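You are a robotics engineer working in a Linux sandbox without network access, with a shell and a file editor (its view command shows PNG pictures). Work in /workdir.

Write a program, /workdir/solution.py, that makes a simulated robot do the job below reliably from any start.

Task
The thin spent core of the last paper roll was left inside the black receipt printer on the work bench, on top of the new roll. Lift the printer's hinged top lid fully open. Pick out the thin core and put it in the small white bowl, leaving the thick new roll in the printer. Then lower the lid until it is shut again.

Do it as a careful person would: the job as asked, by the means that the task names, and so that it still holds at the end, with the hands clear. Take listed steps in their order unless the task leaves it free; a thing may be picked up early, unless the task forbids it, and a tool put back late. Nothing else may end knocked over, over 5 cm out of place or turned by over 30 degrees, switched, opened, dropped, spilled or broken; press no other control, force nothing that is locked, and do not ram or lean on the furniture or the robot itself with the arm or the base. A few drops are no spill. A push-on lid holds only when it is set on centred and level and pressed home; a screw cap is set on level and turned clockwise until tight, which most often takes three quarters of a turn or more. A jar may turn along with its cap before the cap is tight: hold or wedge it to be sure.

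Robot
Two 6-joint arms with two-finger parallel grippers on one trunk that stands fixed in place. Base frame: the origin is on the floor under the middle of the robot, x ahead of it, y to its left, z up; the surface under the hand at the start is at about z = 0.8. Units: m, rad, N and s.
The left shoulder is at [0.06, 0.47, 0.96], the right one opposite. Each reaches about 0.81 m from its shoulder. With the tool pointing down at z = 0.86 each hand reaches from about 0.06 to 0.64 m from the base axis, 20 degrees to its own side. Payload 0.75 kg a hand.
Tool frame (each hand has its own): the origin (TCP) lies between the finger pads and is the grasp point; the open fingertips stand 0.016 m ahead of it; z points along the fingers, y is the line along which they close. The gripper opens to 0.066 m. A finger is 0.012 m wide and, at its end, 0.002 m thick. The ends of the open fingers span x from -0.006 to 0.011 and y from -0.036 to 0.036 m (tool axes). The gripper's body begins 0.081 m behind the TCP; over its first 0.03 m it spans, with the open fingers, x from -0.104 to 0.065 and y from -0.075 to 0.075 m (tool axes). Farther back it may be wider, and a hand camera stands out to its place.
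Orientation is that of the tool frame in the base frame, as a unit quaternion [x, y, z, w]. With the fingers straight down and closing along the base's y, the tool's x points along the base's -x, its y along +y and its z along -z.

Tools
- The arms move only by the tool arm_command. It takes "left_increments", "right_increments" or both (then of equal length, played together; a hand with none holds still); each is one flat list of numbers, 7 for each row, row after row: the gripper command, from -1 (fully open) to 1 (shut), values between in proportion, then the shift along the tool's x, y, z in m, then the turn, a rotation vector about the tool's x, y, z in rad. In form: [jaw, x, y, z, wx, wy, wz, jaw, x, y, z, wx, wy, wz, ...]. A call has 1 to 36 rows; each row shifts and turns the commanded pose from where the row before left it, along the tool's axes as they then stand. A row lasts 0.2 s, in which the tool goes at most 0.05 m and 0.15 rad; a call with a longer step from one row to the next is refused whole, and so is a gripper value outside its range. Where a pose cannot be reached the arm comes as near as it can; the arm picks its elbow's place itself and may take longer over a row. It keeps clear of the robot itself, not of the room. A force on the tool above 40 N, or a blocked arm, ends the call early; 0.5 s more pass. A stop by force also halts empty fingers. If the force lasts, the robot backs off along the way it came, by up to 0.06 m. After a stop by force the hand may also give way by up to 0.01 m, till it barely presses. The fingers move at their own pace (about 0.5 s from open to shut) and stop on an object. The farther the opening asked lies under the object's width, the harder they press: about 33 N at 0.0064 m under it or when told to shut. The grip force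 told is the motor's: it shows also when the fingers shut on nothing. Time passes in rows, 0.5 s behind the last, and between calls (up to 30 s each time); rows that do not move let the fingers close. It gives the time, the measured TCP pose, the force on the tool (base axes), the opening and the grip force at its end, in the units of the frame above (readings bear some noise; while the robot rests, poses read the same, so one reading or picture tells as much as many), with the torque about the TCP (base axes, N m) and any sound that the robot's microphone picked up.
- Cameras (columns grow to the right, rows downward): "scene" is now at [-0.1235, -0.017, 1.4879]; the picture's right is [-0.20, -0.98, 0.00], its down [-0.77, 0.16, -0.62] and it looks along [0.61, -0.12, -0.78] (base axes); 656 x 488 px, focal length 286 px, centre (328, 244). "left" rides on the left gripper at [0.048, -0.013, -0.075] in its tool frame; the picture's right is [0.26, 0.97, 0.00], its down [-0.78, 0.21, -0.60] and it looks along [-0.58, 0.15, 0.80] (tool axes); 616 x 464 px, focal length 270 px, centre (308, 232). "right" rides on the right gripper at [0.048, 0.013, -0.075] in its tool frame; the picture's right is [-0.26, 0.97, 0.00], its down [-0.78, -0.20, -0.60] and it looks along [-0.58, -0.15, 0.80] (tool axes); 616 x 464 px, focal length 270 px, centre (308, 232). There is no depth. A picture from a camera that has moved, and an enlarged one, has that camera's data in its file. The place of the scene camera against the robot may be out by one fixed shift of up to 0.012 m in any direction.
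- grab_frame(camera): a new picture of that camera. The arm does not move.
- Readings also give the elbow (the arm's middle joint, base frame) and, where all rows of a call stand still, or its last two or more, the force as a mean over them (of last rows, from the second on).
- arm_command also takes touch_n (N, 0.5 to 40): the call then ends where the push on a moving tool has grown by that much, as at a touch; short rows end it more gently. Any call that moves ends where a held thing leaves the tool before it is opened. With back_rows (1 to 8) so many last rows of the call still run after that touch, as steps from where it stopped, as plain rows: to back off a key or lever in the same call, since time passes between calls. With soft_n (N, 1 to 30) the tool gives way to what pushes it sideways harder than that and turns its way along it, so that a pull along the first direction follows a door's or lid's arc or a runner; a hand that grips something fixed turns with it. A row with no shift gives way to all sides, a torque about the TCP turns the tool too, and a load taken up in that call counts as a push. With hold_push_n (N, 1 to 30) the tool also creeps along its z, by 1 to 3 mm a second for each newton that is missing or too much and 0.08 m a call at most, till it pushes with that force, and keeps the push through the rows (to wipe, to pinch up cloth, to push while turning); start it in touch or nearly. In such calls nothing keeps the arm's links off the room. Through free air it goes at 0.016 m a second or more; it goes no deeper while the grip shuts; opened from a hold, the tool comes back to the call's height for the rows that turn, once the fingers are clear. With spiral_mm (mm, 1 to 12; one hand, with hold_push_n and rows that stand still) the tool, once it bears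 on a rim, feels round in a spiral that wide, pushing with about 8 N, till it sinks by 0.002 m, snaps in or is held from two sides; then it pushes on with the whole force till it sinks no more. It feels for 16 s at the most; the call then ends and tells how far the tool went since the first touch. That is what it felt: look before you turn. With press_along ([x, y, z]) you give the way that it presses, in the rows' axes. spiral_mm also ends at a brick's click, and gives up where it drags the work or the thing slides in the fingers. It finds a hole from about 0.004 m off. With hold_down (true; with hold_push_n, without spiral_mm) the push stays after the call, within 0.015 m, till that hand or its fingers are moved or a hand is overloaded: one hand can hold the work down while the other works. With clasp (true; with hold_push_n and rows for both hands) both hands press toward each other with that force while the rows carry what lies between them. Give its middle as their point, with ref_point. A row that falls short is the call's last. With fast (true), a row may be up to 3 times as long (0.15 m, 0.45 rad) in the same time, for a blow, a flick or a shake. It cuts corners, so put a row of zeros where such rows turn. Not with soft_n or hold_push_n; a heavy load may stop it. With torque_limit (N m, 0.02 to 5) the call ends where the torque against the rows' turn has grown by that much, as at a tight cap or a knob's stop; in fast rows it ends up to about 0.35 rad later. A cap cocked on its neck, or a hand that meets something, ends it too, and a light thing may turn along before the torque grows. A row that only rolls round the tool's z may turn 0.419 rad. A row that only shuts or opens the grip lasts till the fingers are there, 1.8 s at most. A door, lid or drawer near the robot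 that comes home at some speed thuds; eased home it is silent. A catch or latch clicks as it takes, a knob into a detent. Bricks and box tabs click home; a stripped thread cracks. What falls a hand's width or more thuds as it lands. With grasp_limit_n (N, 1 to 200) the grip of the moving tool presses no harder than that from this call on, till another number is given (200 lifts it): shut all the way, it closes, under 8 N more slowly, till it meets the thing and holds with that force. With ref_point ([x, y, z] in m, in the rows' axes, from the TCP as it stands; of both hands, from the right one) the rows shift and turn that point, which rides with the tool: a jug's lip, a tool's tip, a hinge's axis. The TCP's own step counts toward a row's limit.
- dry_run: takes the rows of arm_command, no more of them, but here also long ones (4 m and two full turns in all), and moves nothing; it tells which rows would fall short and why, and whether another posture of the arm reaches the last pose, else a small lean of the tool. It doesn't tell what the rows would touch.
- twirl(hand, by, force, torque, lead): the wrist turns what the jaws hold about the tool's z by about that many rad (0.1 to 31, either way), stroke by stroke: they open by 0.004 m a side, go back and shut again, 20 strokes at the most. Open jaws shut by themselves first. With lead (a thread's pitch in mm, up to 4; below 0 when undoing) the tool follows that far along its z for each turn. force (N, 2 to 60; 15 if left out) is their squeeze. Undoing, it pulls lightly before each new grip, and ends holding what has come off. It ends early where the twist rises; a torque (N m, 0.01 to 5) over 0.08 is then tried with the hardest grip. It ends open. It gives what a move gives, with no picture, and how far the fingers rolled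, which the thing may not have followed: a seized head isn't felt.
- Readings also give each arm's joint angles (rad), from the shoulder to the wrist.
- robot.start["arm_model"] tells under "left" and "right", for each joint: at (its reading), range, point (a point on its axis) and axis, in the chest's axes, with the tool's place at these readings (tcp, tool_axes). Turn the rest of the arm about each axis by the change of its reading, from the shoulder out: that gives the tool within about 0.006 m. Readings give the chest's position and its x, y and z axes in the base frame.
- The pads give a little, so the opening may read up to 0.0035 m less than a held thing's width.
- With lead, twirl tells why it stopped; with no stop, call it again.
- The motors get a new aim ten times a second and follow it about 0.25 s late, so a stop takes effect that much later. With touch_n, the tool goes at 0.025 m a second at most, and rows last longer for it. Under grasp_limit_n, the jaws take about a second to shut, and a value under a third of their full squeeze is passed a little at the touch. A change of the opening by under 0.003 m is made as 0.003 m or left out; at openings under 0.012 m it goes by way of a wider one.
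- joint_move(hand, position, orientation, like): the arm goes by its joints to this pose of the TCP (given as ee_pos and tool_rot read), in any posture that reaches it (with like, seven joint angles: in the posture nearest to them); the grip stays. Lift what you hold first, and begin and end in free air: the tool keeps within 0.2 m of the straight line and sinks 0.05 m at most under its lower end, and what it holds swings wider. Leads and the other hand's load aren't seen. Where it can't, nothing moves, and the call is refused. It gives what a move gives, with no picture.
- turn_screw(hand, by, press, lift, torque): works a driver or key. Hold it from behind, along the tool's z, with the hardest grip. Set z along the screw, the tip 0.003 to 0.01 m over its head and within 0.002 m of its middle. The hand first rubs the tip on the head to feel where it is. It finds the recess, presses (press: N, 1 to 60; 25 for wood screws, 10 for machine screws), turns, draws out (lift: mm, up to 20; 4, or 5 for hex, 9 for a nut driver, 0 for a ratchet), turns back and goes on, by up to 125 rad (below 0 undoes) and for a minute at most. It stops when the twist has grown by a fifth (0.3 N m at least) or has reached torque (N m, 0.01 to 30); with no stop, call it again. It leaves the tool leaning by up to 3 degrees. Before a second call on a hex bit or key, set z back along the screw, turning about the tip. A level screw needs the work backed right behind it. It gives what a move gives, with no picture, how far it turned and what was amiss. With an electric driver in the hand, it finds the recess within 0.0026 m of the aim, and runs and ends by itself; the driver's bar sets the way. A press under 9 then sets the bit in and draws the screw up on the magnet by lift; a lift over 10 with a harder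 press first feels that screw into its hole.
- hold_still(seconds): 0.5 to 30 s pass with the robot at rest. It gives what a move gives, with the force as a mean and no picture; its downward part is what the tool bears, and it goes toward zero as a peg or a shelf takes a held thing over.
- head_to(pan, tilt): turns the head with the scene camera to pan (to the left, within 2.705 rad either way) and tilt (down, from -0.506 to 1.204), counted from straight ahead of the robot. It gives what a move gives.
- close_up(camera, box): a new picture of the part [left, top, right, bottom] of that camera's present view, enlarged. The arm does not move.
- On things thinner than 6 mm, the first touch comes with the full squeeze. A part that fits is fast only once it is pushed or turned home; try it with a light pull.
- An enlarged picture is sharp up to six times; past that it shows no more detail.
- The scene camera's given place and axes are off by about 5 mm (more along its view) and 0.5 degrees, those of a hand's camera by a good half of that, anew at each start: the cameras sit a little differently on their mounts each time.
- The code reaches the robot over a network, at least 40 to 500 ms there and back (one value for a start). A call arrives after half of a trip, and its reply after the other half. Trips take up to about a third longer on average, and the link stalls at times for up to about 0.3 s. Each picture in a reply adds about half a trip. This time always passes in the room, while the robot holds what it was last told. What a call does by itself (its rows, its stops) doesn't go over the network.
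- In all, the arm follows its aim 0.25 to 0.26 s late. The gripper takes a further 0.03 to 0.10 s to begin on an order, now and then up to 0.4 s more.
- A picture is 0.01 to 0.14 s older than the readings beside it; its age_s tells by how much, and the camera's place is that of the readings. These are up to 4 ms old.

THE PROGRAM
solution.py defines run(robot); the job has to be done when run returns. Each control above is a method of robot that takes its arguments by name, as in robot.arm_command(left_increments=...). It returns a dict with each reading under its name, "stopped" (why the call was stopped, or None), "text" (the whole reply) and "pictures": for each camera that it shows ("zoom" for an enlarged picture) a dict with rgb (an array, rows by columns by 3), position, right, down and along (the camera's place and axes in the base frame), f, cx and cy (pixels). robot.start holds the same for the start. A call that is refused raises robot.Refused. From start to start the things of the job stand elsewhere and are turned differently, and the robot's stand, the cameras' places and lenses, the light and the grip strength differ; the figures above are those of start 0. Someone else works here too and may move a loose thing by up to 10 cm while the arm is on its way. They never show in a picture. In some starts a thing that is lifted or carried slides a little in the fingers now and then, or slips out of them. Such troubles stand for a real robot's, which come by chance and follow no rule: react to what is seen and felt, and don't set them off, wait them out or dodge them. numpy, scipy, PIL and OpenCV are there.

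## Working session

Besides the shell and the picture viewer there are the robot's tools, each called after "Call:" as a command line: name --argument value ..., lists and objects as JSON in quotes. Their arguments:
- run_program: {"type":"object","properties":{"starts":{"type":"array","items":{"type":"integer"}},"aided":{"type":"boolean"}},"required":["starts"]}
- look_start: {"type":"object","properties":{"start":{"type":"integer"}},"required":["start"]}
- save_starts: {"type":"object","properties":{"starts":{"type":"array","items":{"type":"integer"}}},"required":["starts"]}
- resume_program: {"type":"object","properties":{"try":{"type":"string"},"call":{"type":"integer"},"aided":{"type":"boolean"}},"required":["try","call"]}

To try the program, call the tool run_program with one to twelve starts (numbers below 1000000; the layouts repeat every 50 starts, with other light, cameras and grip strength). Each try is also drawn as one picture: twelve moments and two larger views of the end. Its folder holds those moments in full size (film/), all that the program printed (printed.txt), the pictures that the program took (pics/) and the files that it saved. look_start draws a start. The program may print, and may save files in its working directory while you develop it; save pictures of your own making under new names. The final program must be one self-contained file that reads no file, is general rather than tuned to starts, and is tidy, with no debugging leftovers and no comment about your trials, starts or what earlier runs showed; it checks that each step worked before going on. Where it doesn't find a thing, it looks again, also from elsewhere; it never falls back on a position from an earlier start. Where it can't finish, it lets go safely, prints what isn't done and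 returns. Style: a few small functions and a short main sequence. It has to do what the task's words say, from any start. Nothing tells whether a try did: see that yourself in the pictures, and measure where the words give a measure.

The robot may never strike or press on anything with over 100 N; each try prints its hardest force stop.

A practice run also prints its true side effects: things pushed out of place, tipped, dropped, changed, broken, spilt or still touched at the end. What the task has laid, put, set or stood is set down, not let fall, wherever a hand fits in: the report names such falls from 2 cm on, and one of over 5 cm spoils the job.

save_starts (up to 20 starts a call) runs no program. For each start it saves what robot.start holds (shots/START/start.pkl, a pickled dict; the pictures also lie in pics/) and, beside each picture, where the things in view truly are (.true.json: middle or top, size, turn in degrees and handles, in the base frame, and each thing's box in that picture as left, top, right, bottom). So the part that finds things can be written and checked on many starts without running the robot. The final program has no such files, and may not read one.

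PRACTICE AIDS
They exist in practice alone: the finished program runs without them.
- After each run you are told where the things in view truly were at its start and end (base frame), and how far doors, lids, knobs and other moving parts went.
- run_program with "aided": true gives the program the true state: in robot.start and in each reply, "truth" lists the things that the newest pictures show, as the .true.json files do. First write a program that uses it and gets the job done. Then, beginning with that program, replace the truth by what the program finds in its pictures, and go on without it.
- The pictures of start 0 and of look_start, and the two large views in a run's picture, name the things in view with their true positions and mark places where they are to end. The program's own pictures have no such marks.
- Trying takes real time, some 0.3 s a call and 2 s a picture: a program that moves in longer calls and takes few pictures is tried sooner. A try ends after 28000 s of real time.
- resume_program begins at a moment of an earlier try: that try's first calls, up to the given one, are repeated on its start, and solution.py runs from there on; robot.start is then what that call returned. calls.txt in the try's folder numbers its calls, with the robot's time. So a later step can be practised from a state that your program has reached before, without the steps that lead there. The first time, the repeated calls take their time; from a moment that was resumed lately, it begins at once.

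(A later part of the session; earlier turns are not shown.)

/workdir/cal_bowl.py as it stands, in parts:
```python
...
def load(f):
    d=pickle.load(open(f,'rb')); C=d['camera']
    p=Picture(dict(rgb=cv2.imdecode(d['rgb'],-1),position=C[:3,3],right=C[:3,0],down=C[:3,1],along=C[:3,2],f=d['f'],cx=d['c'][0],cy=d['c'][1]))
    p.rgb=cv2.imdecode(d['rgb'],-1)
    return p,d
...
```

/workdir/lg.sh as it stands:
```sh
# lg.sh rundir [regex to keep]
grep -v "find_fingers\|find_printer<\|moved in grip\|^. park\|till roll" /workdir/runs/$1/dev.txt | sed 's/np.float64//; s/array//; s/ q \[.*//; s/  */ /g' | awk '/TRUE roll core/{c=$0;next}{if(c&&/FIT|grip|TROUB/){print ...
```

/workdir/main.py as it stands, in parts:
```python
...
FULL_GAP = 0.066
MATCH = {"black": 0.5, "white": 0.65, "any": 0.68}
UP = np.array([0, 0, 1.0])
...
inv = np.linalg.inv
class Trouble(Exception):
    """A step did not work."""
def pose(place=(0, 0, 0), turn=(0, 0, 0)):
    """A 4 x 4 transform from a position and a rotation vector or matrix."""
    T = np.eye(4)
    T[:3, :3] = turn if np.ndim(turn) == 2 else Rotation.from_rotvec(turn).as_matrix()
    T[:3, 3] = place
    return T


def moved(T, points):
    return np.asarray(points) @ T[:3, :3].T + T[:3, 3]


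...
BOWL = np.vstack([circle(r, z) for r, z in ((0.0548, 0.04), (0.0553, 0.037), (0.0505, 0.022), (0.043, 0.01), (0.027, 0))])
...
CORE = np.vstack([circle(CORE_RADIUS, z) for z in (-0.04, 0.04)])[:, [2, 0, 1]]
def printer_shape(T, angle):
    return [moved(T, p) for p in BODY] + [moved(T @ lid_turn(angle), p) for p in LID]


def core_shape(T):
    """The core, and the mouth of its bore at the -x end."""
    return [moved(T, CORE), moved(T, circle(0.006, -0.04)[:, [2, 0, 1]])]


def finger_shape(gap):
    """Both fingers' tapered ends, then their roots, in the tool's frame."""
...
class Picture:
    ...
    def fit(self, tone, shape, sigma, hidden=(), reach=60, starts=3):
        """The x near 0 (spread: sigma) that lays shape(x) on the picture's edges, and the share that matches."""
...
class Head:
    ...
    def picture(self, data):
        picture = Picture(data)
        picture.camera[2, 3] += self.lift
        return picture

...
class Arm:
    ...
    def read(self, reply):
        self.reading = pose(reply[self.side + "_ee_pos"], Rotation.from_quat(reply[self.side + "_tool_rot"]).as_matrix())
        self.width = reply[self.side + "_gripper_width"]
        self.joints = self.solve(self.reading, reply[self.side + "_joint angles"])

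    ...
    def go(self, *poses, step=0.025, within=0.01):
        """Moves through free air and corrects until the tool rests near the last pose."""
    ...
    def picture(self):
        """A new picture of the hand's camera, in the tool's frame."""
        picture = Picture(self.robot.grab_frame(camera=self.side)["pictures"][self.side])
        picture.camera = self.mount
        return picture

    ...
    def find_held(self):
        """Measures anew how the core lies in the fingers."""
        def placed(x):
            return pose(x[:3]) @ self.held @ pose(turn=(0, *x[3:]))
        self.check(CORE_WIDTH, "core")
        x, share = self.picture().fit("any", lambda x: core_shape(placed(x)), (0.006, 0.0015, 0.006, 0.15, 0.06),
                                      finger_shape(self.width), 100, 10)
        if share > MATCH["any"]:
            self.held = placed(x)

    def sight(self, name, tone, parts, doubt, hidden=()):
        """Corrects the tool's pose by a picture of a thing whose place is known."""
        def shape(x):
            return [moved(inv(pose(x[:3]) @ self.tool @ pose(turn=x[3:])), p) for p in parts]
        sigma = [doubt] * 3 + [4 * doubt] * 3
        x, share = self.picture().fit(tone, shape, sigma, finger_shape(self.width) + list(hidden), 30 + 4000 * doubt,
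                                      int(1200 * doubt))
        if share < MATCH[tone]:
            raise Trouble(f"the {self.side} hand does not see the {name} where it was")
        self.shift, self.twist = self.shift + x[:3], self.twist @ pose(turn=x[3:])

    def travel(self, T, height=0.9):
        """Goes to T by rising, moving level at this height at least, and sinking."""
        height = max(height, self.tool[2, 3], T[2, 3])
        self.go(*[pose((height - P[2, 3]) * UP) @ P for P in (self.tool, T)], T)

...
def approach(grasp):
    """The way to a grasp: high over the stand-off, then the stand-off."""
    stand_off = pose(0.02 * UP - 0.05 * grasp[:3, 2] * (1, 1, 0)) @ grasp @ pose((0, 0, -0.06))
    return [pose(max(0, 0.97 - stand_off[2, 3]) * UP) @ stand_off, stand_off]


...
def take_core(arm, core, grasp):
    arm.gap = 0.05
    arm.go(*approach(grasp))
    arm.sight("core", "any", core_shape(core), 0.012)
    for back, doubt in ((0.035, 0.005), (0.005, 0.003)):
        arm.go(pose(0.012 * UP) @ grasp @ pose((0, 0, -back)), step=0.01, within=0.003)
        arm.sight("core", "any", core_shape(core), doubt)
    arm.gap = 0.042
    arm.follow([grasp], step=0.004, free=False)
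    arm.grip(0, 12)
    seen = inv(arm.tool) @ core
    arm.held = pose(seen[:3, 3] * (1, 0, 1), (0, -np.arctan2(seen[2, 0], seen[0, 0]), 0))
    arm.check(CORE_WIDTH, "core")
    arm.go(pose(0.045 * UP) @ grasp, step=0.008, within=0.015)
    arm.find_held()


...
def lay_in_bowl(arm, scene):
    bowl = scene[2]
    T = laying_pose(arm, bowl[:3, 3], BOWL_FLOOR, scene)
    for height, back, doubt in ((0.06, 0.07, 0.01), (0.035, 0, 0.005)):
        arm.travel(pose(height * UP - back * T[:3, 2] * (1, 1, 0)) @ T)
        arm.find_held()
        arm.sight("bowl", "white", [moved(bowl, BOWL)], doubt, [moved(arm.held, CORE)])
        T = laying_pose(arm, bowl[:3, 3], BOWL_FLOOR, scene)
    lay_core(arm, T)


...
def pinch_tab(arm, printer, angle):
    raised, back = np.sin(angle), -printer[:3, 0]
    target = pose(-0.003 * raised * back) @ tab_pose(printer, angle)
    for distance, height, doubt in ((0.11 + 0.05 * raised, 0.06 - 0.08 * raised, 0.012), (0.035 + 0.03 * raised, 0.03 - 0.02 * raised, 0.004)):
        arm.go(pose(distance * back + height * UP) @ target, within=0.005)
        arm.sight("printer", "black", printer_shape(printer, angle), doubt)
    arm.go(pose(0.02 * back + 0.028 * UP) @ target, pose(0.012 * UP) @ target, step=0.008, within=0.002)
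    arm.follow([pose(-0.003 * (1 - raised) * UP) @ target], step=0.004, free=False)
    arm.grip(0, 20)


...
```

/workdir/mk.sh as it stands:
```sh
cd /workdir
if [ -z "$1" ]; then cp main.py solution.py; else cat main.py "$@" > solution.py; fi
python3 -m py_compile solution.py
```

```bash
cd /workdir && python3 - <<'EOF'
s=open('main.py').read()
def rep(a,b):
    global s
    assert s.count(a)==1,(s.count(a),a)
    s=s.replace(a,b)
rep('''MATCH = {"black": 0.5, "white": 0.65, "any": 0.68}''','''MATCH = {"black": 0.5, "white": 0.65, "any": 0.55}''')
rep('''        if share > MATCH["any"]:
            self.held = placed(x)''','''        if share > 0.68:
            self.held = placed(x)''')
rep('''    def sight(self, name, tone, parts, doubt, hidden=()):
        """Corrects the tool's pose by a picture of a thing whose place is known."""
        def shape(x):
            return [moved(inv(pose(x[:3]) @ self.tool @ pose(turn=x[3:])), p) for p in parts]
        sigma = [doubt] * 3 + [4 * doubt] * 3
        x, share = self.picture().fit(tone, shape, sigma, finger_shape(self.width) + list(hidden), 30 + 4000 * doubt,
                                      int(1200 * doubt))
        if share < MATCH[tone]:
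            raise Trouble(f"the {self.side} hand does not see the {name} where it was")
        self.shift, self.twist = self.shift + x[:3], self.twist @ pose(turn=x[3:])
''','''    def sight(self, doubt, name, tone, parts):
        """Corrects the tool's pose by a picture of a thing whose place is known; tells by how far."""
        def shape(x):
            return [moved(inv(pose(x[:3]) @ self.tool @ pose(turn=x[3:])), p) for p in parts]
        hidden = finger_shape(self.width) + ([moved(self.held, CORE)] if self.gap == 0 else [])
        x, share = self.picture().fit(tone, shape, [doubt] * 3 + [4 * doubt] * 3, hidden, 30 + 4000 * doubt, int(1200 * doubt))
        self.shift, self.twist = self.shift + x[:3], self.twist @ pose(turn=x[3:])
        if share < MATCH[tone] or np.linalg.norm(self.shift) > 0.055:
            self.shift, self.twist = np.zeros(3), np.eye(4)
            raise Trouble(f"the {self.side} hand does not see the {name} where it was")
        return np.linalg.norm(x[:3])

    def close_in(self, T, doubt, *thing):
        """Goes to T and corrects by sight, until a picture changes less than the doubt (m)."""
        for _ in range(3):
            self.go(T, step=2 * doubt, within=0.005)
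            if self.sight(doubt, *thing) < doubt:
                return
''')
rep('''    arm.gap = 0.05
    arm.go(*approach(grasp))
    arm.sight("core", "any", core_shape(core), 0.012)
    for back, doubt in ((0.035, 0.005), (0.005, 0.003)):
        arm.go(pose(0.012 * UP) @ grasp @ pose((0, 0, -back)), step=0.01, within=0.003)
        arm.sight("core", "any", core_shape(core), doubt)
''','''    arm.gap = 0.05
    high, stand_off = approach(grasp)
    near, nearer = (pose(0.012 * UP) @ grasp @ pose((0, 0, -back)) for back in (0.035, 0.005))
    arm.go(high, within=0.05)
    for T, doubt in ((stand_off, 0.012), (near, 0.005), (nearer, 0.003)):
        arm.close_in(T, doubt, "core", "any", core_shape(core))
''')
rep('''    for height, back, doubt in ((0.06, 0.07, 0.01), (0.035, 0, 0.005)):
        arm.travel(pose(height * UP - back * T[:3, 2] * (1, 1, 0)) @ T)
        arm.find_held()
        arm.sight("bowl", "white", [moved(bowl, BOWL)], doubt, [moved(arm.held, CORE)])
''','''    for height, back, doubt in ((0.06, 0.07, 0.012), (0.035, 0, 0.005)):
        over = pose(height * UP - back * T[:3, 2] * (1, 1, 0)) @ T
        arm.travel(over)
        arm.find_held()
        arm.close_in(over, doubt, "bowl", "white", [moved(bowl, BOWL)])
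''')
rep('''    for distance, height, doubt in ((0.11 + 0.05 * raised, 0.06 - 0.08 * raised, 0.012), (0.035 + 0.03 * raised, 0.03 - 0.02 * raised, 0.004)):
        arm.go(pose(distance * back + height * UP) @ target, within=0.005)
        arm.sight("printer", "black", printer_shape(printer, angle), doubt)
''','''    for distance, height, doubt in ((0.11 + 0.05 * raised, 0.06 - 0.08 * raised, 0.012),
                                    (0.035 + 0.03 * raised, 0.03 - 0.02 * raised, 0.006)):
        arm.close_in(pose(distance * back + height * UP) @ target, doubt, "printer", "black", printer_shape(printer, angle))
''')
open('main.py','w').write(s)
EOF
bash mk.sh dev.py; cat t_59.py | head -40
```

```text
import sys
from main import *
from cal_bowl import load
np.set_printoptions(precision=0,suppress=True)
for f,s in (('016_start59/fit15',.012),('016_start59/fit16',.008),('016_start59/fit21',.012),('016_start59/fit22',.008)):
    p,d=load(f'runs/{f}.pkl'); S=np.array([s]*3+[4*s]*3); R={}
    for k in range(25):
        z,q=p.settle('black',lambda z:[moved(inv(pose(z[:3]*S[:3],z[3:]*S[3:])),P) for P in d['parts0']],RANDOM.standard_normal(6),d['hidden'],78)
        R.setdefault(tuple((z*S)[:3]//.005),[]).append((q,z*S*1000))
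    print(f)
    for v in sorted(R.values(),key=lambda v:-max(a for a,b in v))[:4]: print('  ',len(v),round(v[0][0],2),v[0][1])
```

```bash
cd /workdir && sed -i 's/self.go(T, step=2 \* doubt, within=0.005)/self.go(T, step=2 * doubt, within=min(doubt, 0.005))/' main.py && bash mk.sh dev.py
```

```text
(no output)
```

Call:
run_program --starts '[64,59]' --aided true

```text
start 64: the program ran to its end; ended at 208 s after 159 calls; force stops 0; side effects: none; picture: runs/017_start64/film.png
truly, at the start (base frame, m): receipt printer paper lid middle [0.474, 0.15, 0.912], turned to -0.0 degrees (shut 0.0, open 95.0); spent roll core middle [0.4, 0.15, 0.94], turned -90.0 degrees; small bowl middle [0.343, -0.034, 0.821], turned -107.0 degrees; receipt printer middle [0.45, 0.15, 0.861], turned -90.0 degrees; leather strap middle [0.515, -0.55, 0.802], turned -92.0 degrees; corded bracelet middle [0.55, -0.34, 0.808], turned -90.0 degrees; leather strap middle [0.57, -0.53, 0.802], turned -90.0 degrees
truly, at the end (base frame, m): receipt printer paper lid middle [0.466, 0.155, 0.912], turned to -0.0 degrees (shut 0.0, open 95.0); spent roll core middle [0.342, 0.036, 0.811], turned 1.0 degrees; small bowl middle [0.343, -0.034, 0.821], turned -107.0 degrees; ribbon bracelet middle [0.525, 0.39, 0.811], turned -90.0 degrees; leather strap middle [0.515, -0.55, 0.802], turned -92.0 degrees; receipt printer middle [0.443, 0.155, 0.861], turned -90.0 degrees; corded bracelet middle [0.55, -0.34, 0.808], turned -90.0 degrees; sponge middle [0.55, 0.55, 0.816]; leather strap middle [0.57, -0.53, 0.802], turned -90.0 degrees
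truly, parts that move: receipt printer paper lid turns from 0 (shut) to 95 (open) degrees: -0 at the start, -0 to 95 on the way, -0 at the end; brown fob key ring turns from -120 (shut) to 120 (open) degrees: -0.1 at the start, -0.1 to -0.1 on the way, -0.1 at the end; teal fob key ring turns from -120 (shut) to 120 (open) degrees: -0.1 at the start, -0.1 to -0.1 on the way, -0.1 at the end; brown fob rivet slides from 0 (shut) to 3 (open) mm: 0 at the start, 0 to 0 on the way, 0 at the end; teal fob rivet slides from 0 (shut) to 3 (open) mm: 0 at the start, 0 to 0 on the way, 0 at the end
Trying again: the right hand does not see the core where it was
Trying again: neither hand can get at the core
Trying again: neither hand can get at the core
Trying again: neither hand can get at the core
Trying again: neither hand can get at the core
Trying again: neither hand can get at the core
Trying again: neither hand can get at the core
Not done: put the core in the bowl

start 59: the program ran to its end; ended at 157 s after 118 calls; force stops 0; side effects: none; picture: runs/017_start59/film.png
truly, at the start (base frame, m): receipt printer paper lid middle [0.474, 0.15, 0.912], turned to -0.0 degrees (shut 0.0, open 95.0); spent roll core middle [0.4, 0.15, 0.94], turned -90.0 degrees; small bowl middle [0.476, -0.15, 0.821], turned 175.0 degrees; receipt printer middle [0.45, 0.15, 0.861], turned -90.0 degrees; leather strap middle [0.515, -0.55, 0.802], turned -92.0 degrees; corded bracelet middle [0.55, -0.34, 0.808], turned -90.0 degrees
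truly, at the end (base frame, m): receipt printer paper lid middle [0.467, 0.149, 0.912], turned to -0.0 degrees (shut 0.0, open 95.0); spent roll core middle [0.477, -0.151, 0.828], turned -89.0 degrees; small bowl middle [0.476, -0.15, 0.821], turned 175.0 degrees; ribbon bracelet middle [0.525, 0.39, 0.811], turned -90.0 degrees; sponge middle [0.55, 0.55, 0.816]; leather strap middle [0.515, -0.55, 0.802], turned -92.0 degrees; corded bracelet middle [0.55, -0.34, 0.808], turned -90.0 degrees; receipt printer middle [0.443, 0.15, 0.861], turned -91.0 degrees; leather strap middle [0.57, -0.53, 0.802], turned -90.0 degrees; box lid middle [0.642, 0.36, 0.832], turned -86.0 degrees; gift box middle [0.642, 0.36, 0.816], turned -86.0 degrees
truly, parts that move: receipt printer paper lid turns from 0 (shut) to 95 (open) degrees: -0 at the start, -0 to 95 on the way, -0 at the end; burnishing wheel turns from 0 (shut) to 360 (open) degrees: -0 at the start, -0 to -0 on the way, -0 at the end; burnisher switch turns from 0 (shut) to 60 (open) degrees: 0 at the start, 0 to 0 on the way, 0 at the end; press ram slides from 0 (shut) to 30 (open) mm: 0 at the start, 0 to 0 on the way, 0 at the end; brown fob key ring turns from -120 (shut) to 120 (open) degrees: -0.1 at the start, -0.1 to -0.1 on the way, -0.1 at the end; teal fob rivet slides from 0 (shut) to 3 (open) mm: 0 at the start, 0 to 0 on the way, 0 at the end; teal fob key ring turns from -120 (shut) to 120 (open) degrees: -0.1 at the start, -0.1 to -0.1 on the way, -0.1 at the end; brown fob rivet slides from 0 (shut) to 3 (open) mm: 0 at the start, 0 to 0 on the way, 0 at the end
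Done: the core is in the bowl and the lid is shut.
```

```bash
cd /workdir && bash lg.sh 017_start64 | sed -n 1,200p | grep -v "^l \|^r " | head -90; bash lg.sh 017_start59 'FIT|TROUB'
```

```text
 TRUE paper lid -0.0
 TRUE small bowl ([0.343, -0.034, 0.821], -107.0, 0)
 TRUE pt printer ([0.45, 0.15, 0.861], -90.0, 0)
 find_printer (([0.4609, 0.1577, 0.8 ]), (-0.1)) -0.0
 TRUE roll core ([0.4, 0.15, 0.94], -90.0, 0)
 FIT 6 find_white<find_bowl white share 0.94 x [-6.7 2.5 1. 0. ]
 find_bowl (([ 0.3513, -0.0275, 0.801 ]), (0.0)) 
 FIT 7 find_white<find_core white share 0.89 x [ -3.6 -18.5 1.1 94.3]
 find_core (([0.4123, 0.1592, 0.9381]), (89.4)) 
 FIT 8 sight<close_in any share 0.95 x [ 11.7 5. -1.3 -14.4 -47.6 -2.5]
 FIT 9 sight<close_in any share 0.95 x [ 0.3 0.4 -1.6 -2.3 -10.3 0.1]
 FIT 10 sight<close_in any share 0.96 x [ 0.4 2. 2.3 -0.3 1.3 0.9]
 FIT 11 sight<close_in any share 0.97 x [ 0.5 0.5 1.3 -0.9 5.4 -0.1]
 grip [(0.0216, 10.4), (0.066, 0.0)]
 TRUE roll core ([0.399, 0.151, 0.985], -91.0, 1)
 FIT 12 find_held<take_core any share 0.97 x [ -0.3 -0.1 1.3 -14.8 -8.8]
 TRUE roll core ([0.269, 0.075, 0.811], 2.0, 1)
 grip [(0.0312, 0.0), (0.066, 0.2)]
 TRUE roll core ([0.269, 0.075, 0.811], 2.0, 0)
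 grip [(0.0655, 0.1), (0.066, 0.1)]
 find_printer (([0.4606, 0.1576, 0.8 ]), (-0.0)) -0.0
 FIT 17 find_white<find_bowl white share 0.94 x [-6.8 2.5 1. 0. ]
 find_bowl (([ 0.3512, -0.0275, 0.801 ]), (0.0)) 
 FIT 18 find_white<find_core white share 0.22 x [ 7.5 -0.6 0.6 125.7]
 find_core None 
 FIT 19 sight<close_in black share 0.64 x [ 7.1 12.9 -1.1 -14.6 22. -35.5]
 FIT 20 sight<close_in black share 0.67 x [ 1.4 -0. 0.8 0.2 8.7 -3.1]
 FIT 21 sight<close_in black share 0.67 x [ 1.5 0.5 -0.1 6.3 -6.2 1. ]
 grip [(0.0499, 19.6), (0.066, 0.0)]
 TRUE paper lid 20.6
 TRUE paper lid 20.9
 TRUE paper lid 46.3
 TRUE paper lid 46.4
 TRUE paper lid 71.3
 TRUE paper lid 71.4
 TRUE paper lid 95.0
 TRUE pt printer ([0.451, 0.151, 0.861], -91.0, 0)
 grip [(0.0658, 0.1), (0.066, 0.1)]
 TRUE paper lid 93.0
 find_printer (([0.4646, 0.1588, 0.8 ]), (-1.5)) 93.9
 FIT 26 find_white<find_bowl white share 0.87 x [-11.7 1.5 1.2 0. ]
 find_bowl (([ 0.3543, -0.0285, 0.8012]), (0.0)) 
 find_printer (([0.4648, 0.1589, 0.8 ]), (-1.5)) 93.9
 FIT 30 find_white<find_core white share 0.91 x [-13.5 -3.5 2.4 25.5]
 find_core (([0.2793, 0.0825, 0.8134]), (1.5)) 
 TRUE roll core ([0.342, 0.036, 0.811], 1.0, 0)
 FIT 31 sight<close_in any share 0.50 x [ -7.6 32.2 -31.5 -41.3 44.2 11.1]
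TROUBLE the right hand does not see the core where it was
 grip [(0.0658, 0.0), (0.066, 0.2)]
 FIT 33 find_white<find_bowl white share 0.86 x [-3.5 1.4 1.2 0. ]
 find_bowl (([ 0.3545, -0.0286, 0.8012]), (0.0)) 
 find_printer (([0.4648, 0.159 , 0.8 ]), (-1.5)) 93.9
 FIT 37 find_white<find_core white share 0.92 x [ 4.9 -7.4 2.5 23.3]
 find_core (([0.3517, 0.0426, 0.8135]), (1.3)) 
TROUBLE neither hand can get at the core
 FIT 38 find_white<find_bowl white share 0.85 x [-11.4 1.3 1.1 0. ]
 find_bowl (([ 0.3546, -0.0287, 0.8011]), (0.0)) 
 find_printer (([0.4648, 0.1589, 0.8 ]), (-1.5)) 93.8
 FIT 42 find_white<find_core white share 0.92 x [ 4.9 -7.4 2.5 22.7]
 find_core (([0.3517, 0.0426, 0.8135]), (1.3)) 
TROUBLE neither hand can get at the core
 FIT 43 find_white<find_bowl white share 0.85 x [-11.5 1.3 1.1 0. ]
 find_bowl (([ 0.3545, -0.0287, 0.8011]), (0.0)) 
 find_printer (([0.4648, 0.1589, 0.8 ]), (-1.5)) 93.8
 FIT 47 find_white<find_core white share 0.92 x [ 4.9 -7.4 2.5 23.4]
 find_core (([0.3517, 0.0426, 0.8135]), (1.3)) 
TROUBLE neither hand can get at the core
 FIT 48 find_white<find_bowl white share 0.86 x [-3.5 1.4 1.2 0. ]
 find_bowl (([ 0.3545, -0.0286, 0.8012]), (0.0)) 
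 find_printer (([0.4647, 0.1589, 0.8 ]), (-1.5)) 93.8
 FIT 52 find_white<find_core white share 0.92 x [ 4.9 -7.4 2.5 23.1]
 find_core (([0.3516, 0.0426, 0.8135]), (1.3)) 
TROUBLE neither hand can get at the core
 FIT 53 find_white<find_bowl white share 0.86 x [-3.6 1.4 1.2 0. ]
 find_bowl (([ 0.3544, -0.0286, 0.8012]), (0.0)) 
 find_printer (([0.4648, 0.159 , 0.8 ]), (-1.5)) 93.9
 FIT 57 find_white<find_core white share 0.92 x [ 4.9 -7.4 2.5 23.5]
 find_core (([0.3517, 0.0426, 0.8135]), (1.3)) 
TROUBLE neither hand can get at the core
 FIT 58 find_white<find_bowl white share 0.85 x [-3.5 1.4 1.2 0. ]
 find_bowl (([ 0.3545, -0.0286, 0.8012]), (0.0)) 
 find_printer (([0.4647, 0.1589, 0.8 ]), (-1.5)) 93.8
 FIT 62 find_white<find_core white share 0.92 x [ 4.9 -7.4 2.5 23.2]
 find_core (([0.3516, 0.0426, 0.8135]), (1.3)) 
TROUBLE neither hand can get at the core
 find_printer (([0.4646, 0.1588, 0.8 ]), (-1.5)) 93.6
 FIT 66 sight<close_in black share 0.80 x [ 14.7 15.5 1.7 14.4 30.9 -28.3]
 FIT 67 sight<close_in black share 0.67 x [ 0.7 -0.4 1.3 -6.9 7.3 -6.1]
 FIT 68 sight<close_in black share 0.79 x [ 1.3 -1.1 -0.6 5.2 9.4 -3.5]
 grip [(0.0499, 19.9), (0.066, 0.0)]
 FIT 6 find_white<find_bowl white share 0.96 x [-9.4 0.1 0.1 0. ]
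 FIT 7 find_white<find_core white share 0.93 x [ -6.5 -10.2 4.4 -112.1]
 FIT 8 sight<close_in any share 0.94 x [ -5.4 10.2 -0.3 9.5 -23.2 23.6]
 FIT 9 sight<close_in any share 0.90 x [-0.1 -1.1 1. -0.5 -3.9 -0.6]
 FIT 10 sight<close_in any share 0.92 x [ 1. -1. 0.7 0. 4.1 -1.2]
 FIT 11 find_held<take_core any share 0.84 x [-0. -0.1 1.3 0.2 23.2]
 FIT 15 sight<close_in black share 0.77 x [-11.4 -22.9 18.4 58.7 -12.7 9.6]
 FIT 16 sight<close_in black share 0.76 x [-3.9 1.2 -3.2 13.7 -8.4 20. ]
 FIT 17 sight<close_in black share 0.73 x [ -2.5 1.7 -5.4 12.2 -22.1 40.6]
 FIT 18 sight<close_in black share 0.71 x [ 0.2 1.3 -0.1 10.2 -11.1 14.2]
 FIT 23 find_white<find_bowl white share 0.93 x [-5.8 6.9 1. 0. ]
 FIT 24 find_held<lay_in_bowl any share 0.88 x [ 0.6 -0.3 2.3 5.3 -12.5]
 FIT 25 sight<close_in white share 0.93 x [ 3.1 -3.2 2.8 -2.4 -13.3 10.8]
 FIT 26 find_held<lay_in_bowl any share 0.90 x [ 0. -0. -0. -0.5 -2.9]
 FIT 27 sight<close_in white share 0.85 x [ 0.3 -1.5 -0.5 3.9 -14.5 5.7]
 FIT 29 find_white<find_bowl white share 0.20 x [ 8.5 -6.8 0.1 0. ]
 FIT 30 find_white<find_bowl white share 0.93 x [-13.8 -1. 1. 0. ]
 FIT 34 sight<close_in black share 0.77 x [ -8.7 -16.7 20. 67.1 -40.6 82. ]
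 FIT 35 sight<close_in black share 0.65 x [ 0.6 1.3 0.7 7. 9.6 -3.4]
 FIT 36 sight<close_in black share 0.92 x [ 1.5 2.6 -2.6 -6. -8.6 18.2]
```

View /workdir/runs/017_start64/film.png

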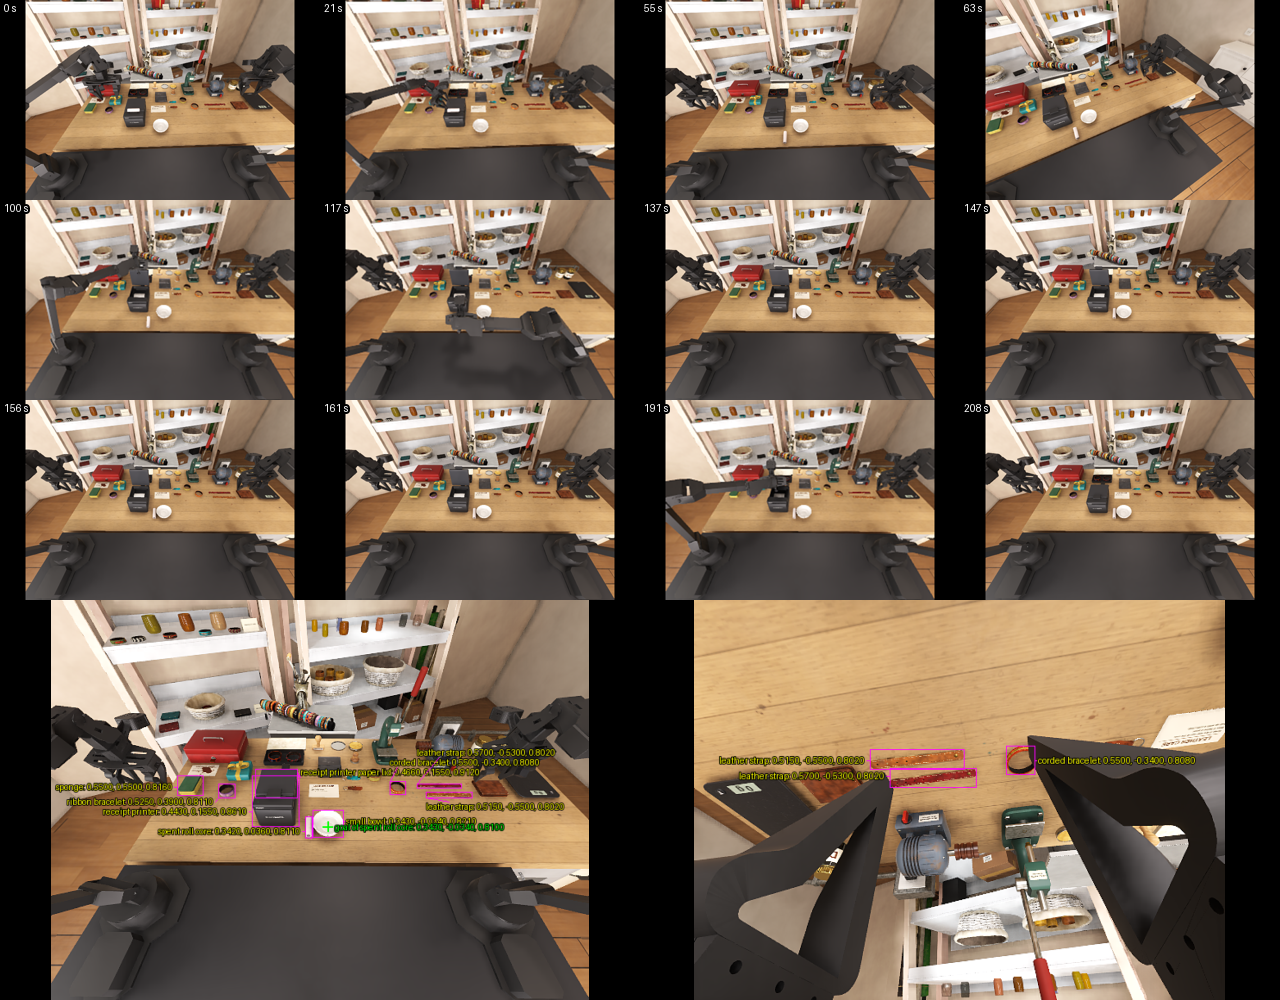

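```bash
cd /workdir; cat t_ho.py t_grasp.py truth.py; ls shots
```

```text
import pickle,time,json,numpy as np
from main import *
class R: pass
r=R(); r.start=pickle.load(open('shots/2/start.pkl','rb'))
right,left=Arm(r,'right'),Arm(r,'left')
for px,py in ((.45,.2),(.5,.2),(.5,.15),(.45,.15)):
  print(px,py)
  for bx in (.26,.32,.38,.44,.5):
    o=[]
    for by in (-.2,-.15,-.1,-.05,0,.04):
      P=pose((px,py,.8)); bowl=pose((bx,by,.8)); core=P@pose((-.05,0,.14))@heading(np.pi/2); sc=(P,0,bowl)
      T=core_grasp(left,core,sc); left.held=inv(T)@core
      try:
        H=hand_over_pose(left,right,sc); c=H@left.held
        o.append('%.2f,%5.2f%s%s'%(*H[:2,3],"x" if abs(H[1,2])<.3 else "y",' ' if core_grasp(right,c,(P,OPEN,bowl)) is not None else '!'))
      except Trouble as e: o.append('  ------   ')
    print('  ',bx,*o)
import pickle,time,json,numpy as np
from main import *
class R: pass
r=R(); r.start=pickle.load(open('shots/2/start.pkl','rb'))
right,left=Arm(r,'right'),Arm(r,'left')
def d(T): return None if T is None else (T[:3,3].round(2).tolist(),round(np.degrees(np.arcsin(-T[2,2]))),round(np.degrees(np.arctan2(T[1,2],T[0,2]))),round(np.degrees(np.arcsin(T[2,1]))))
for s in range(20):
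  J=json.load(open(f'shots/{s}/pics/000_scene.true.json')); J=J['things'] if isinstance(J,dict) and 'things' in J else J
  J={t['name']:t for t in J}
  for f in ('left','right'):
    K=json.load(open(f'shots/{s}/pics/000_{f}.true.json')); K=K['things'] if isinstance(K,dict) and 'things' in K else K
    J.update({t['name']:t for t in K})
  P=pose((*J['receipt printer']['centre'][:2],.8)); bowl=pose((*J['small bowl']['centre'][:2],.8)); core=P@pose((-.05,0,.14))@heading(np.pi/2); sc=(P,0,bowl)
  t=time.time(); T=core_grasp(right,core,sc); o=[s,P[:2,3],bowl[:2,3],'R',d(T)]
  try:
    if T is None:
      T=core_grasp(left,core,sc); left.held=inv(T)@core; H=hand_over_pose(left,right,sc); core=H@left.held; core[2,3]=.811; core=pose(core[:3,3])@heading(np.pi/2)
      o+=['L',d(T),d(H)]; T=core_grasp(right,core,(P,OPEN,bowl)); o+=[d(T)]
    right.held=inv(T)@core
    o+=['wait',d(laying_pose(right,np.array([P[0,3]-.08,max(bowl[1,3]-.22,-.5),.8]),FLAT,sc)),'bowl',d(laying_pose(right,bowl[:3,3],BOWL_FLOOR,(P,OPEN,bowl)))]
  except Trouble as e: o+=[e]
  print(*o,round(time.time()-t,1))
import json,glob,sys,pickle
for s in range(int(sys.argv[1]),int(sys.argv[2])):
    T={}
    for c in ['scene','left','right']:
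        try:
            for t in json.load(open(f'shots/{s}/pics/000_{c}.true.json'))['things']: T[t['name']]=t
        except Exception as e: pass
    st=pickle.load(open(f'shots/{s}/start.pkl','rb'))
    print(s, st['left_ee_pos'], st['right_ee_pos'], st['head pan, tilt'])
    for n in T:
        if 'printer' in n and 'cord' not in n or 'core' in n or 'bowl' in n or 'roll' in n:
            print('   ',{k:v for k,v in T[n].items() if k not in('box','moves','shut_open','tilt','foot_top_z')})
0
1
10
11
12
13
14
15
16
17
18
19
2
3
4
5
6
7
8
9
```

```bash
cd /workdir && ls runs/017_start59 | head -80 | tr '\n' ' '; grep -n "FIT" runs/017_start59/dev.txt | awk '{print $3,$4}' | tr '\n' ';' | cut -c1-1200; ls runs/017_start59/pics | tr '\n' ' ' | cut -c1-900; cat mont.py fits.sh; grep -h "till roll" -r shots/*/pics/*.true.json | head -3; python3 - <<'EOF'
import json,glob
for f in glob.glob('/workdir/shots/*/pics/*.true.json')[:60]:
    for t in json.load(open(f))['things']:
        if 'roll' in t['name'] and 'core' not in t['name']: print(f,t); raise SystemExit
EOF
```

```text
calls.txt dev.txt film film.png fit01.jpg fit01.pkl fit02.jpg fit02.pkl fit03.jpg fit03.pkl fit04.jpg fit04.pkl fit05.jpg fit05.pkl fit06.jpg fit06.pkl fit07.jpg fit07.pkl fit08.jpg fit08.pkl fit09.jpg fit09.pkl fit10.jpg fit10.pkl fit11.jpg fit11.pkl fit12.jpg fit12.pkl fit13.jpg fit13.pkl fit14.jpg fit14.pkl fit15.jpg fit15.pkl fit16.jpg fit16.pkl fit17.jpg fit17.pkl fit18.jpg fit18.pkl fit19.jpg fit19.pkl fit20.jpg fit20.pkl fit21.jpg fit21.pkl fit22.jpg fit22.pkl fit23.jpg fit23.pkl fit24.jpg fit24.pkl fit25.jpg fit25.pkl fit26.jpg fit26.pkl fit27.jpg fit27.pkl fit28.jpg fit28.pkl fit29.jpg fit29.pkl fit30.jpg fit30.pkl fit31.jpg fit31.pkl fit32.jpg fit32.pkl fit33.jpg fit33.pkl fit34.jpg fit34.pkl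 fit35.jpg fit35.pkl fit36.jpg fit36.pkl fit37.jpg fit37.pkl fit38.jpg fit38.pkl 1 find_fingers<park;2 find_fingers<park;3 find_printer<g;4 find_printer<g;5 find_printer<g;6 find_white<find_bowl;7 find_white<find_core;8 sight<close_in;9 sight<close_in;10 sight<close_in;11 find_held<take_core;12 find_printer<g;13 find_printer<g;14 find_printer<g;15 sight<close_in;16 sight<close_in;17 sight<close_in;18 sight<close_in;19 find_fingers<park;20 find_printer<g;21 find_printer<g;22 find_printer<g;23 find_white<find_bowl;24 find_held<lay_in_bowl;25 sight<close_in;26 find_held<lay_in_bowl;27 sight<close_in;28 find_fingers<park;29 find_white<find_bowl;30 find_white<find_bowl;31 find_printer<g;32 find_printer<g;33 find_printer<g;34 sight<close_in;35 sight<close_in;36 sight<close_in;37 find_fingers<park;38 find_printer<g;39 find_printer<g;40 find_printer<g;
000_left.json 000_left.png 000_right.json 000_right.png 000_scene.json 000_scene.png 003_left.json 003_left.png 007_right.json 007_right.png 008_scene.json 008_scene.png 009_zoom.json 009_zoom.png 010_scene.json 010_scene.png 011_zoom.json 011_zoom.png 012_scene.json 012_scene.png 013_zoom.json 013_zoom.png 019_right.json 019_right.png 023_right.json 023_right.png 025_right.json 025_right.png 033_right.json 033_right.png 038_scene.json 038_scene.png 039_zoom.json 039_zoom.png 043_left.json 043_left.png 046_left.json 046_left.png 049_left.json 049_left.png 051_left.json 051_left.png 072_left.json 072_left.png 075_scene.json 075_scene.png 076_zoom.json 076_zoom.png 079_scene.json 079_scene.png 080_zoom.json 080_zoom.png 086_right.json 086_right.png 088_right.json 088_right.png 091_right.json 091_right.png 094_right.json 094_right.png 105_right.json 105_right.png 106_scene.json 106_scene.pn
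import sys
from PIL import Image, ImageDraw
fs=sys.argv[2:]; n=int(sys.argv[1])
w,h=(480,360) if n>=4 else (616,464)
W=Image.new('RGB',(w*min(n,len(fs)),h*((len(fs)+n-1)//n)))
for i,f in enumerate(fs):
    m=Image.open(f).convert('RGB'); m.thumbnail((w,h),Image.LANCZOS)
    ImageDraw.Draw(m).text((3,3),f.split('/')[1]+' '+f.split('/')[-1],fill=(255,255,0))
    W.paste(m,((i%n)*w,(i//n)*h))
W.save('/workdir/v/a.png')
# fits.sh rundir ncols n1 n2 ...
cd /workdir; d=$1; c=$2; shift; shift; fs=""
for n in "$@"; do if [ -f runs/$d/pics/$n.png ]; then fs="$fs runs/$d/pics/$n.png"; else fs="$fs runs/$d/fit$(printf %02d $n).jpg"; fi; done
python3 mont.py $c $fs
```

```bash
cd /workdir && python3 - <<'EOF'
from PIL import Image
import numpy as np,glob
fs=['runs/017_start59/pics/076_zoom.png']+sorted(glob.glob('runs/017_start59/pics/*_left.png'))[-5:]
print(fs)
ims=[]
for f in fs:
    a=np.array(Image.open(f).convert('RGB'))/255.
    m=Image.fromarray((255*a**.55).astype('uint8')); m.thumbnail((616,464)); ims.append(m)
W=Image.new('RGB',(616*3,464*2))
for i,m in enumerate(ims): W.paste(m,((i%3)*616,(i//3)*464))
W.save('v/a.png')
EOF
grep -h "till roll" runs/017_start59/dev.txt | head -3
```

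```text
['runs/017_start59/pics/076_zoom.png', 'runs/017_start59/pics/072_left.png', 'runs/017_start59/pics/113_left.png', 'runs/017_start59/pics/116_left.png', 'runs/017_start59/pics/118_left.png', 'runs/017_start59/pics/137_left.png']
      TRUE till roll ([0.466, 0.153, 0.845], -90.0, 0)
      TRUE till roll ([0.463, 0.156, 0.846], -89.0, 8)
      TRUE till roll ([0.46, 0.153, 0.846], -91.0, 8)
```

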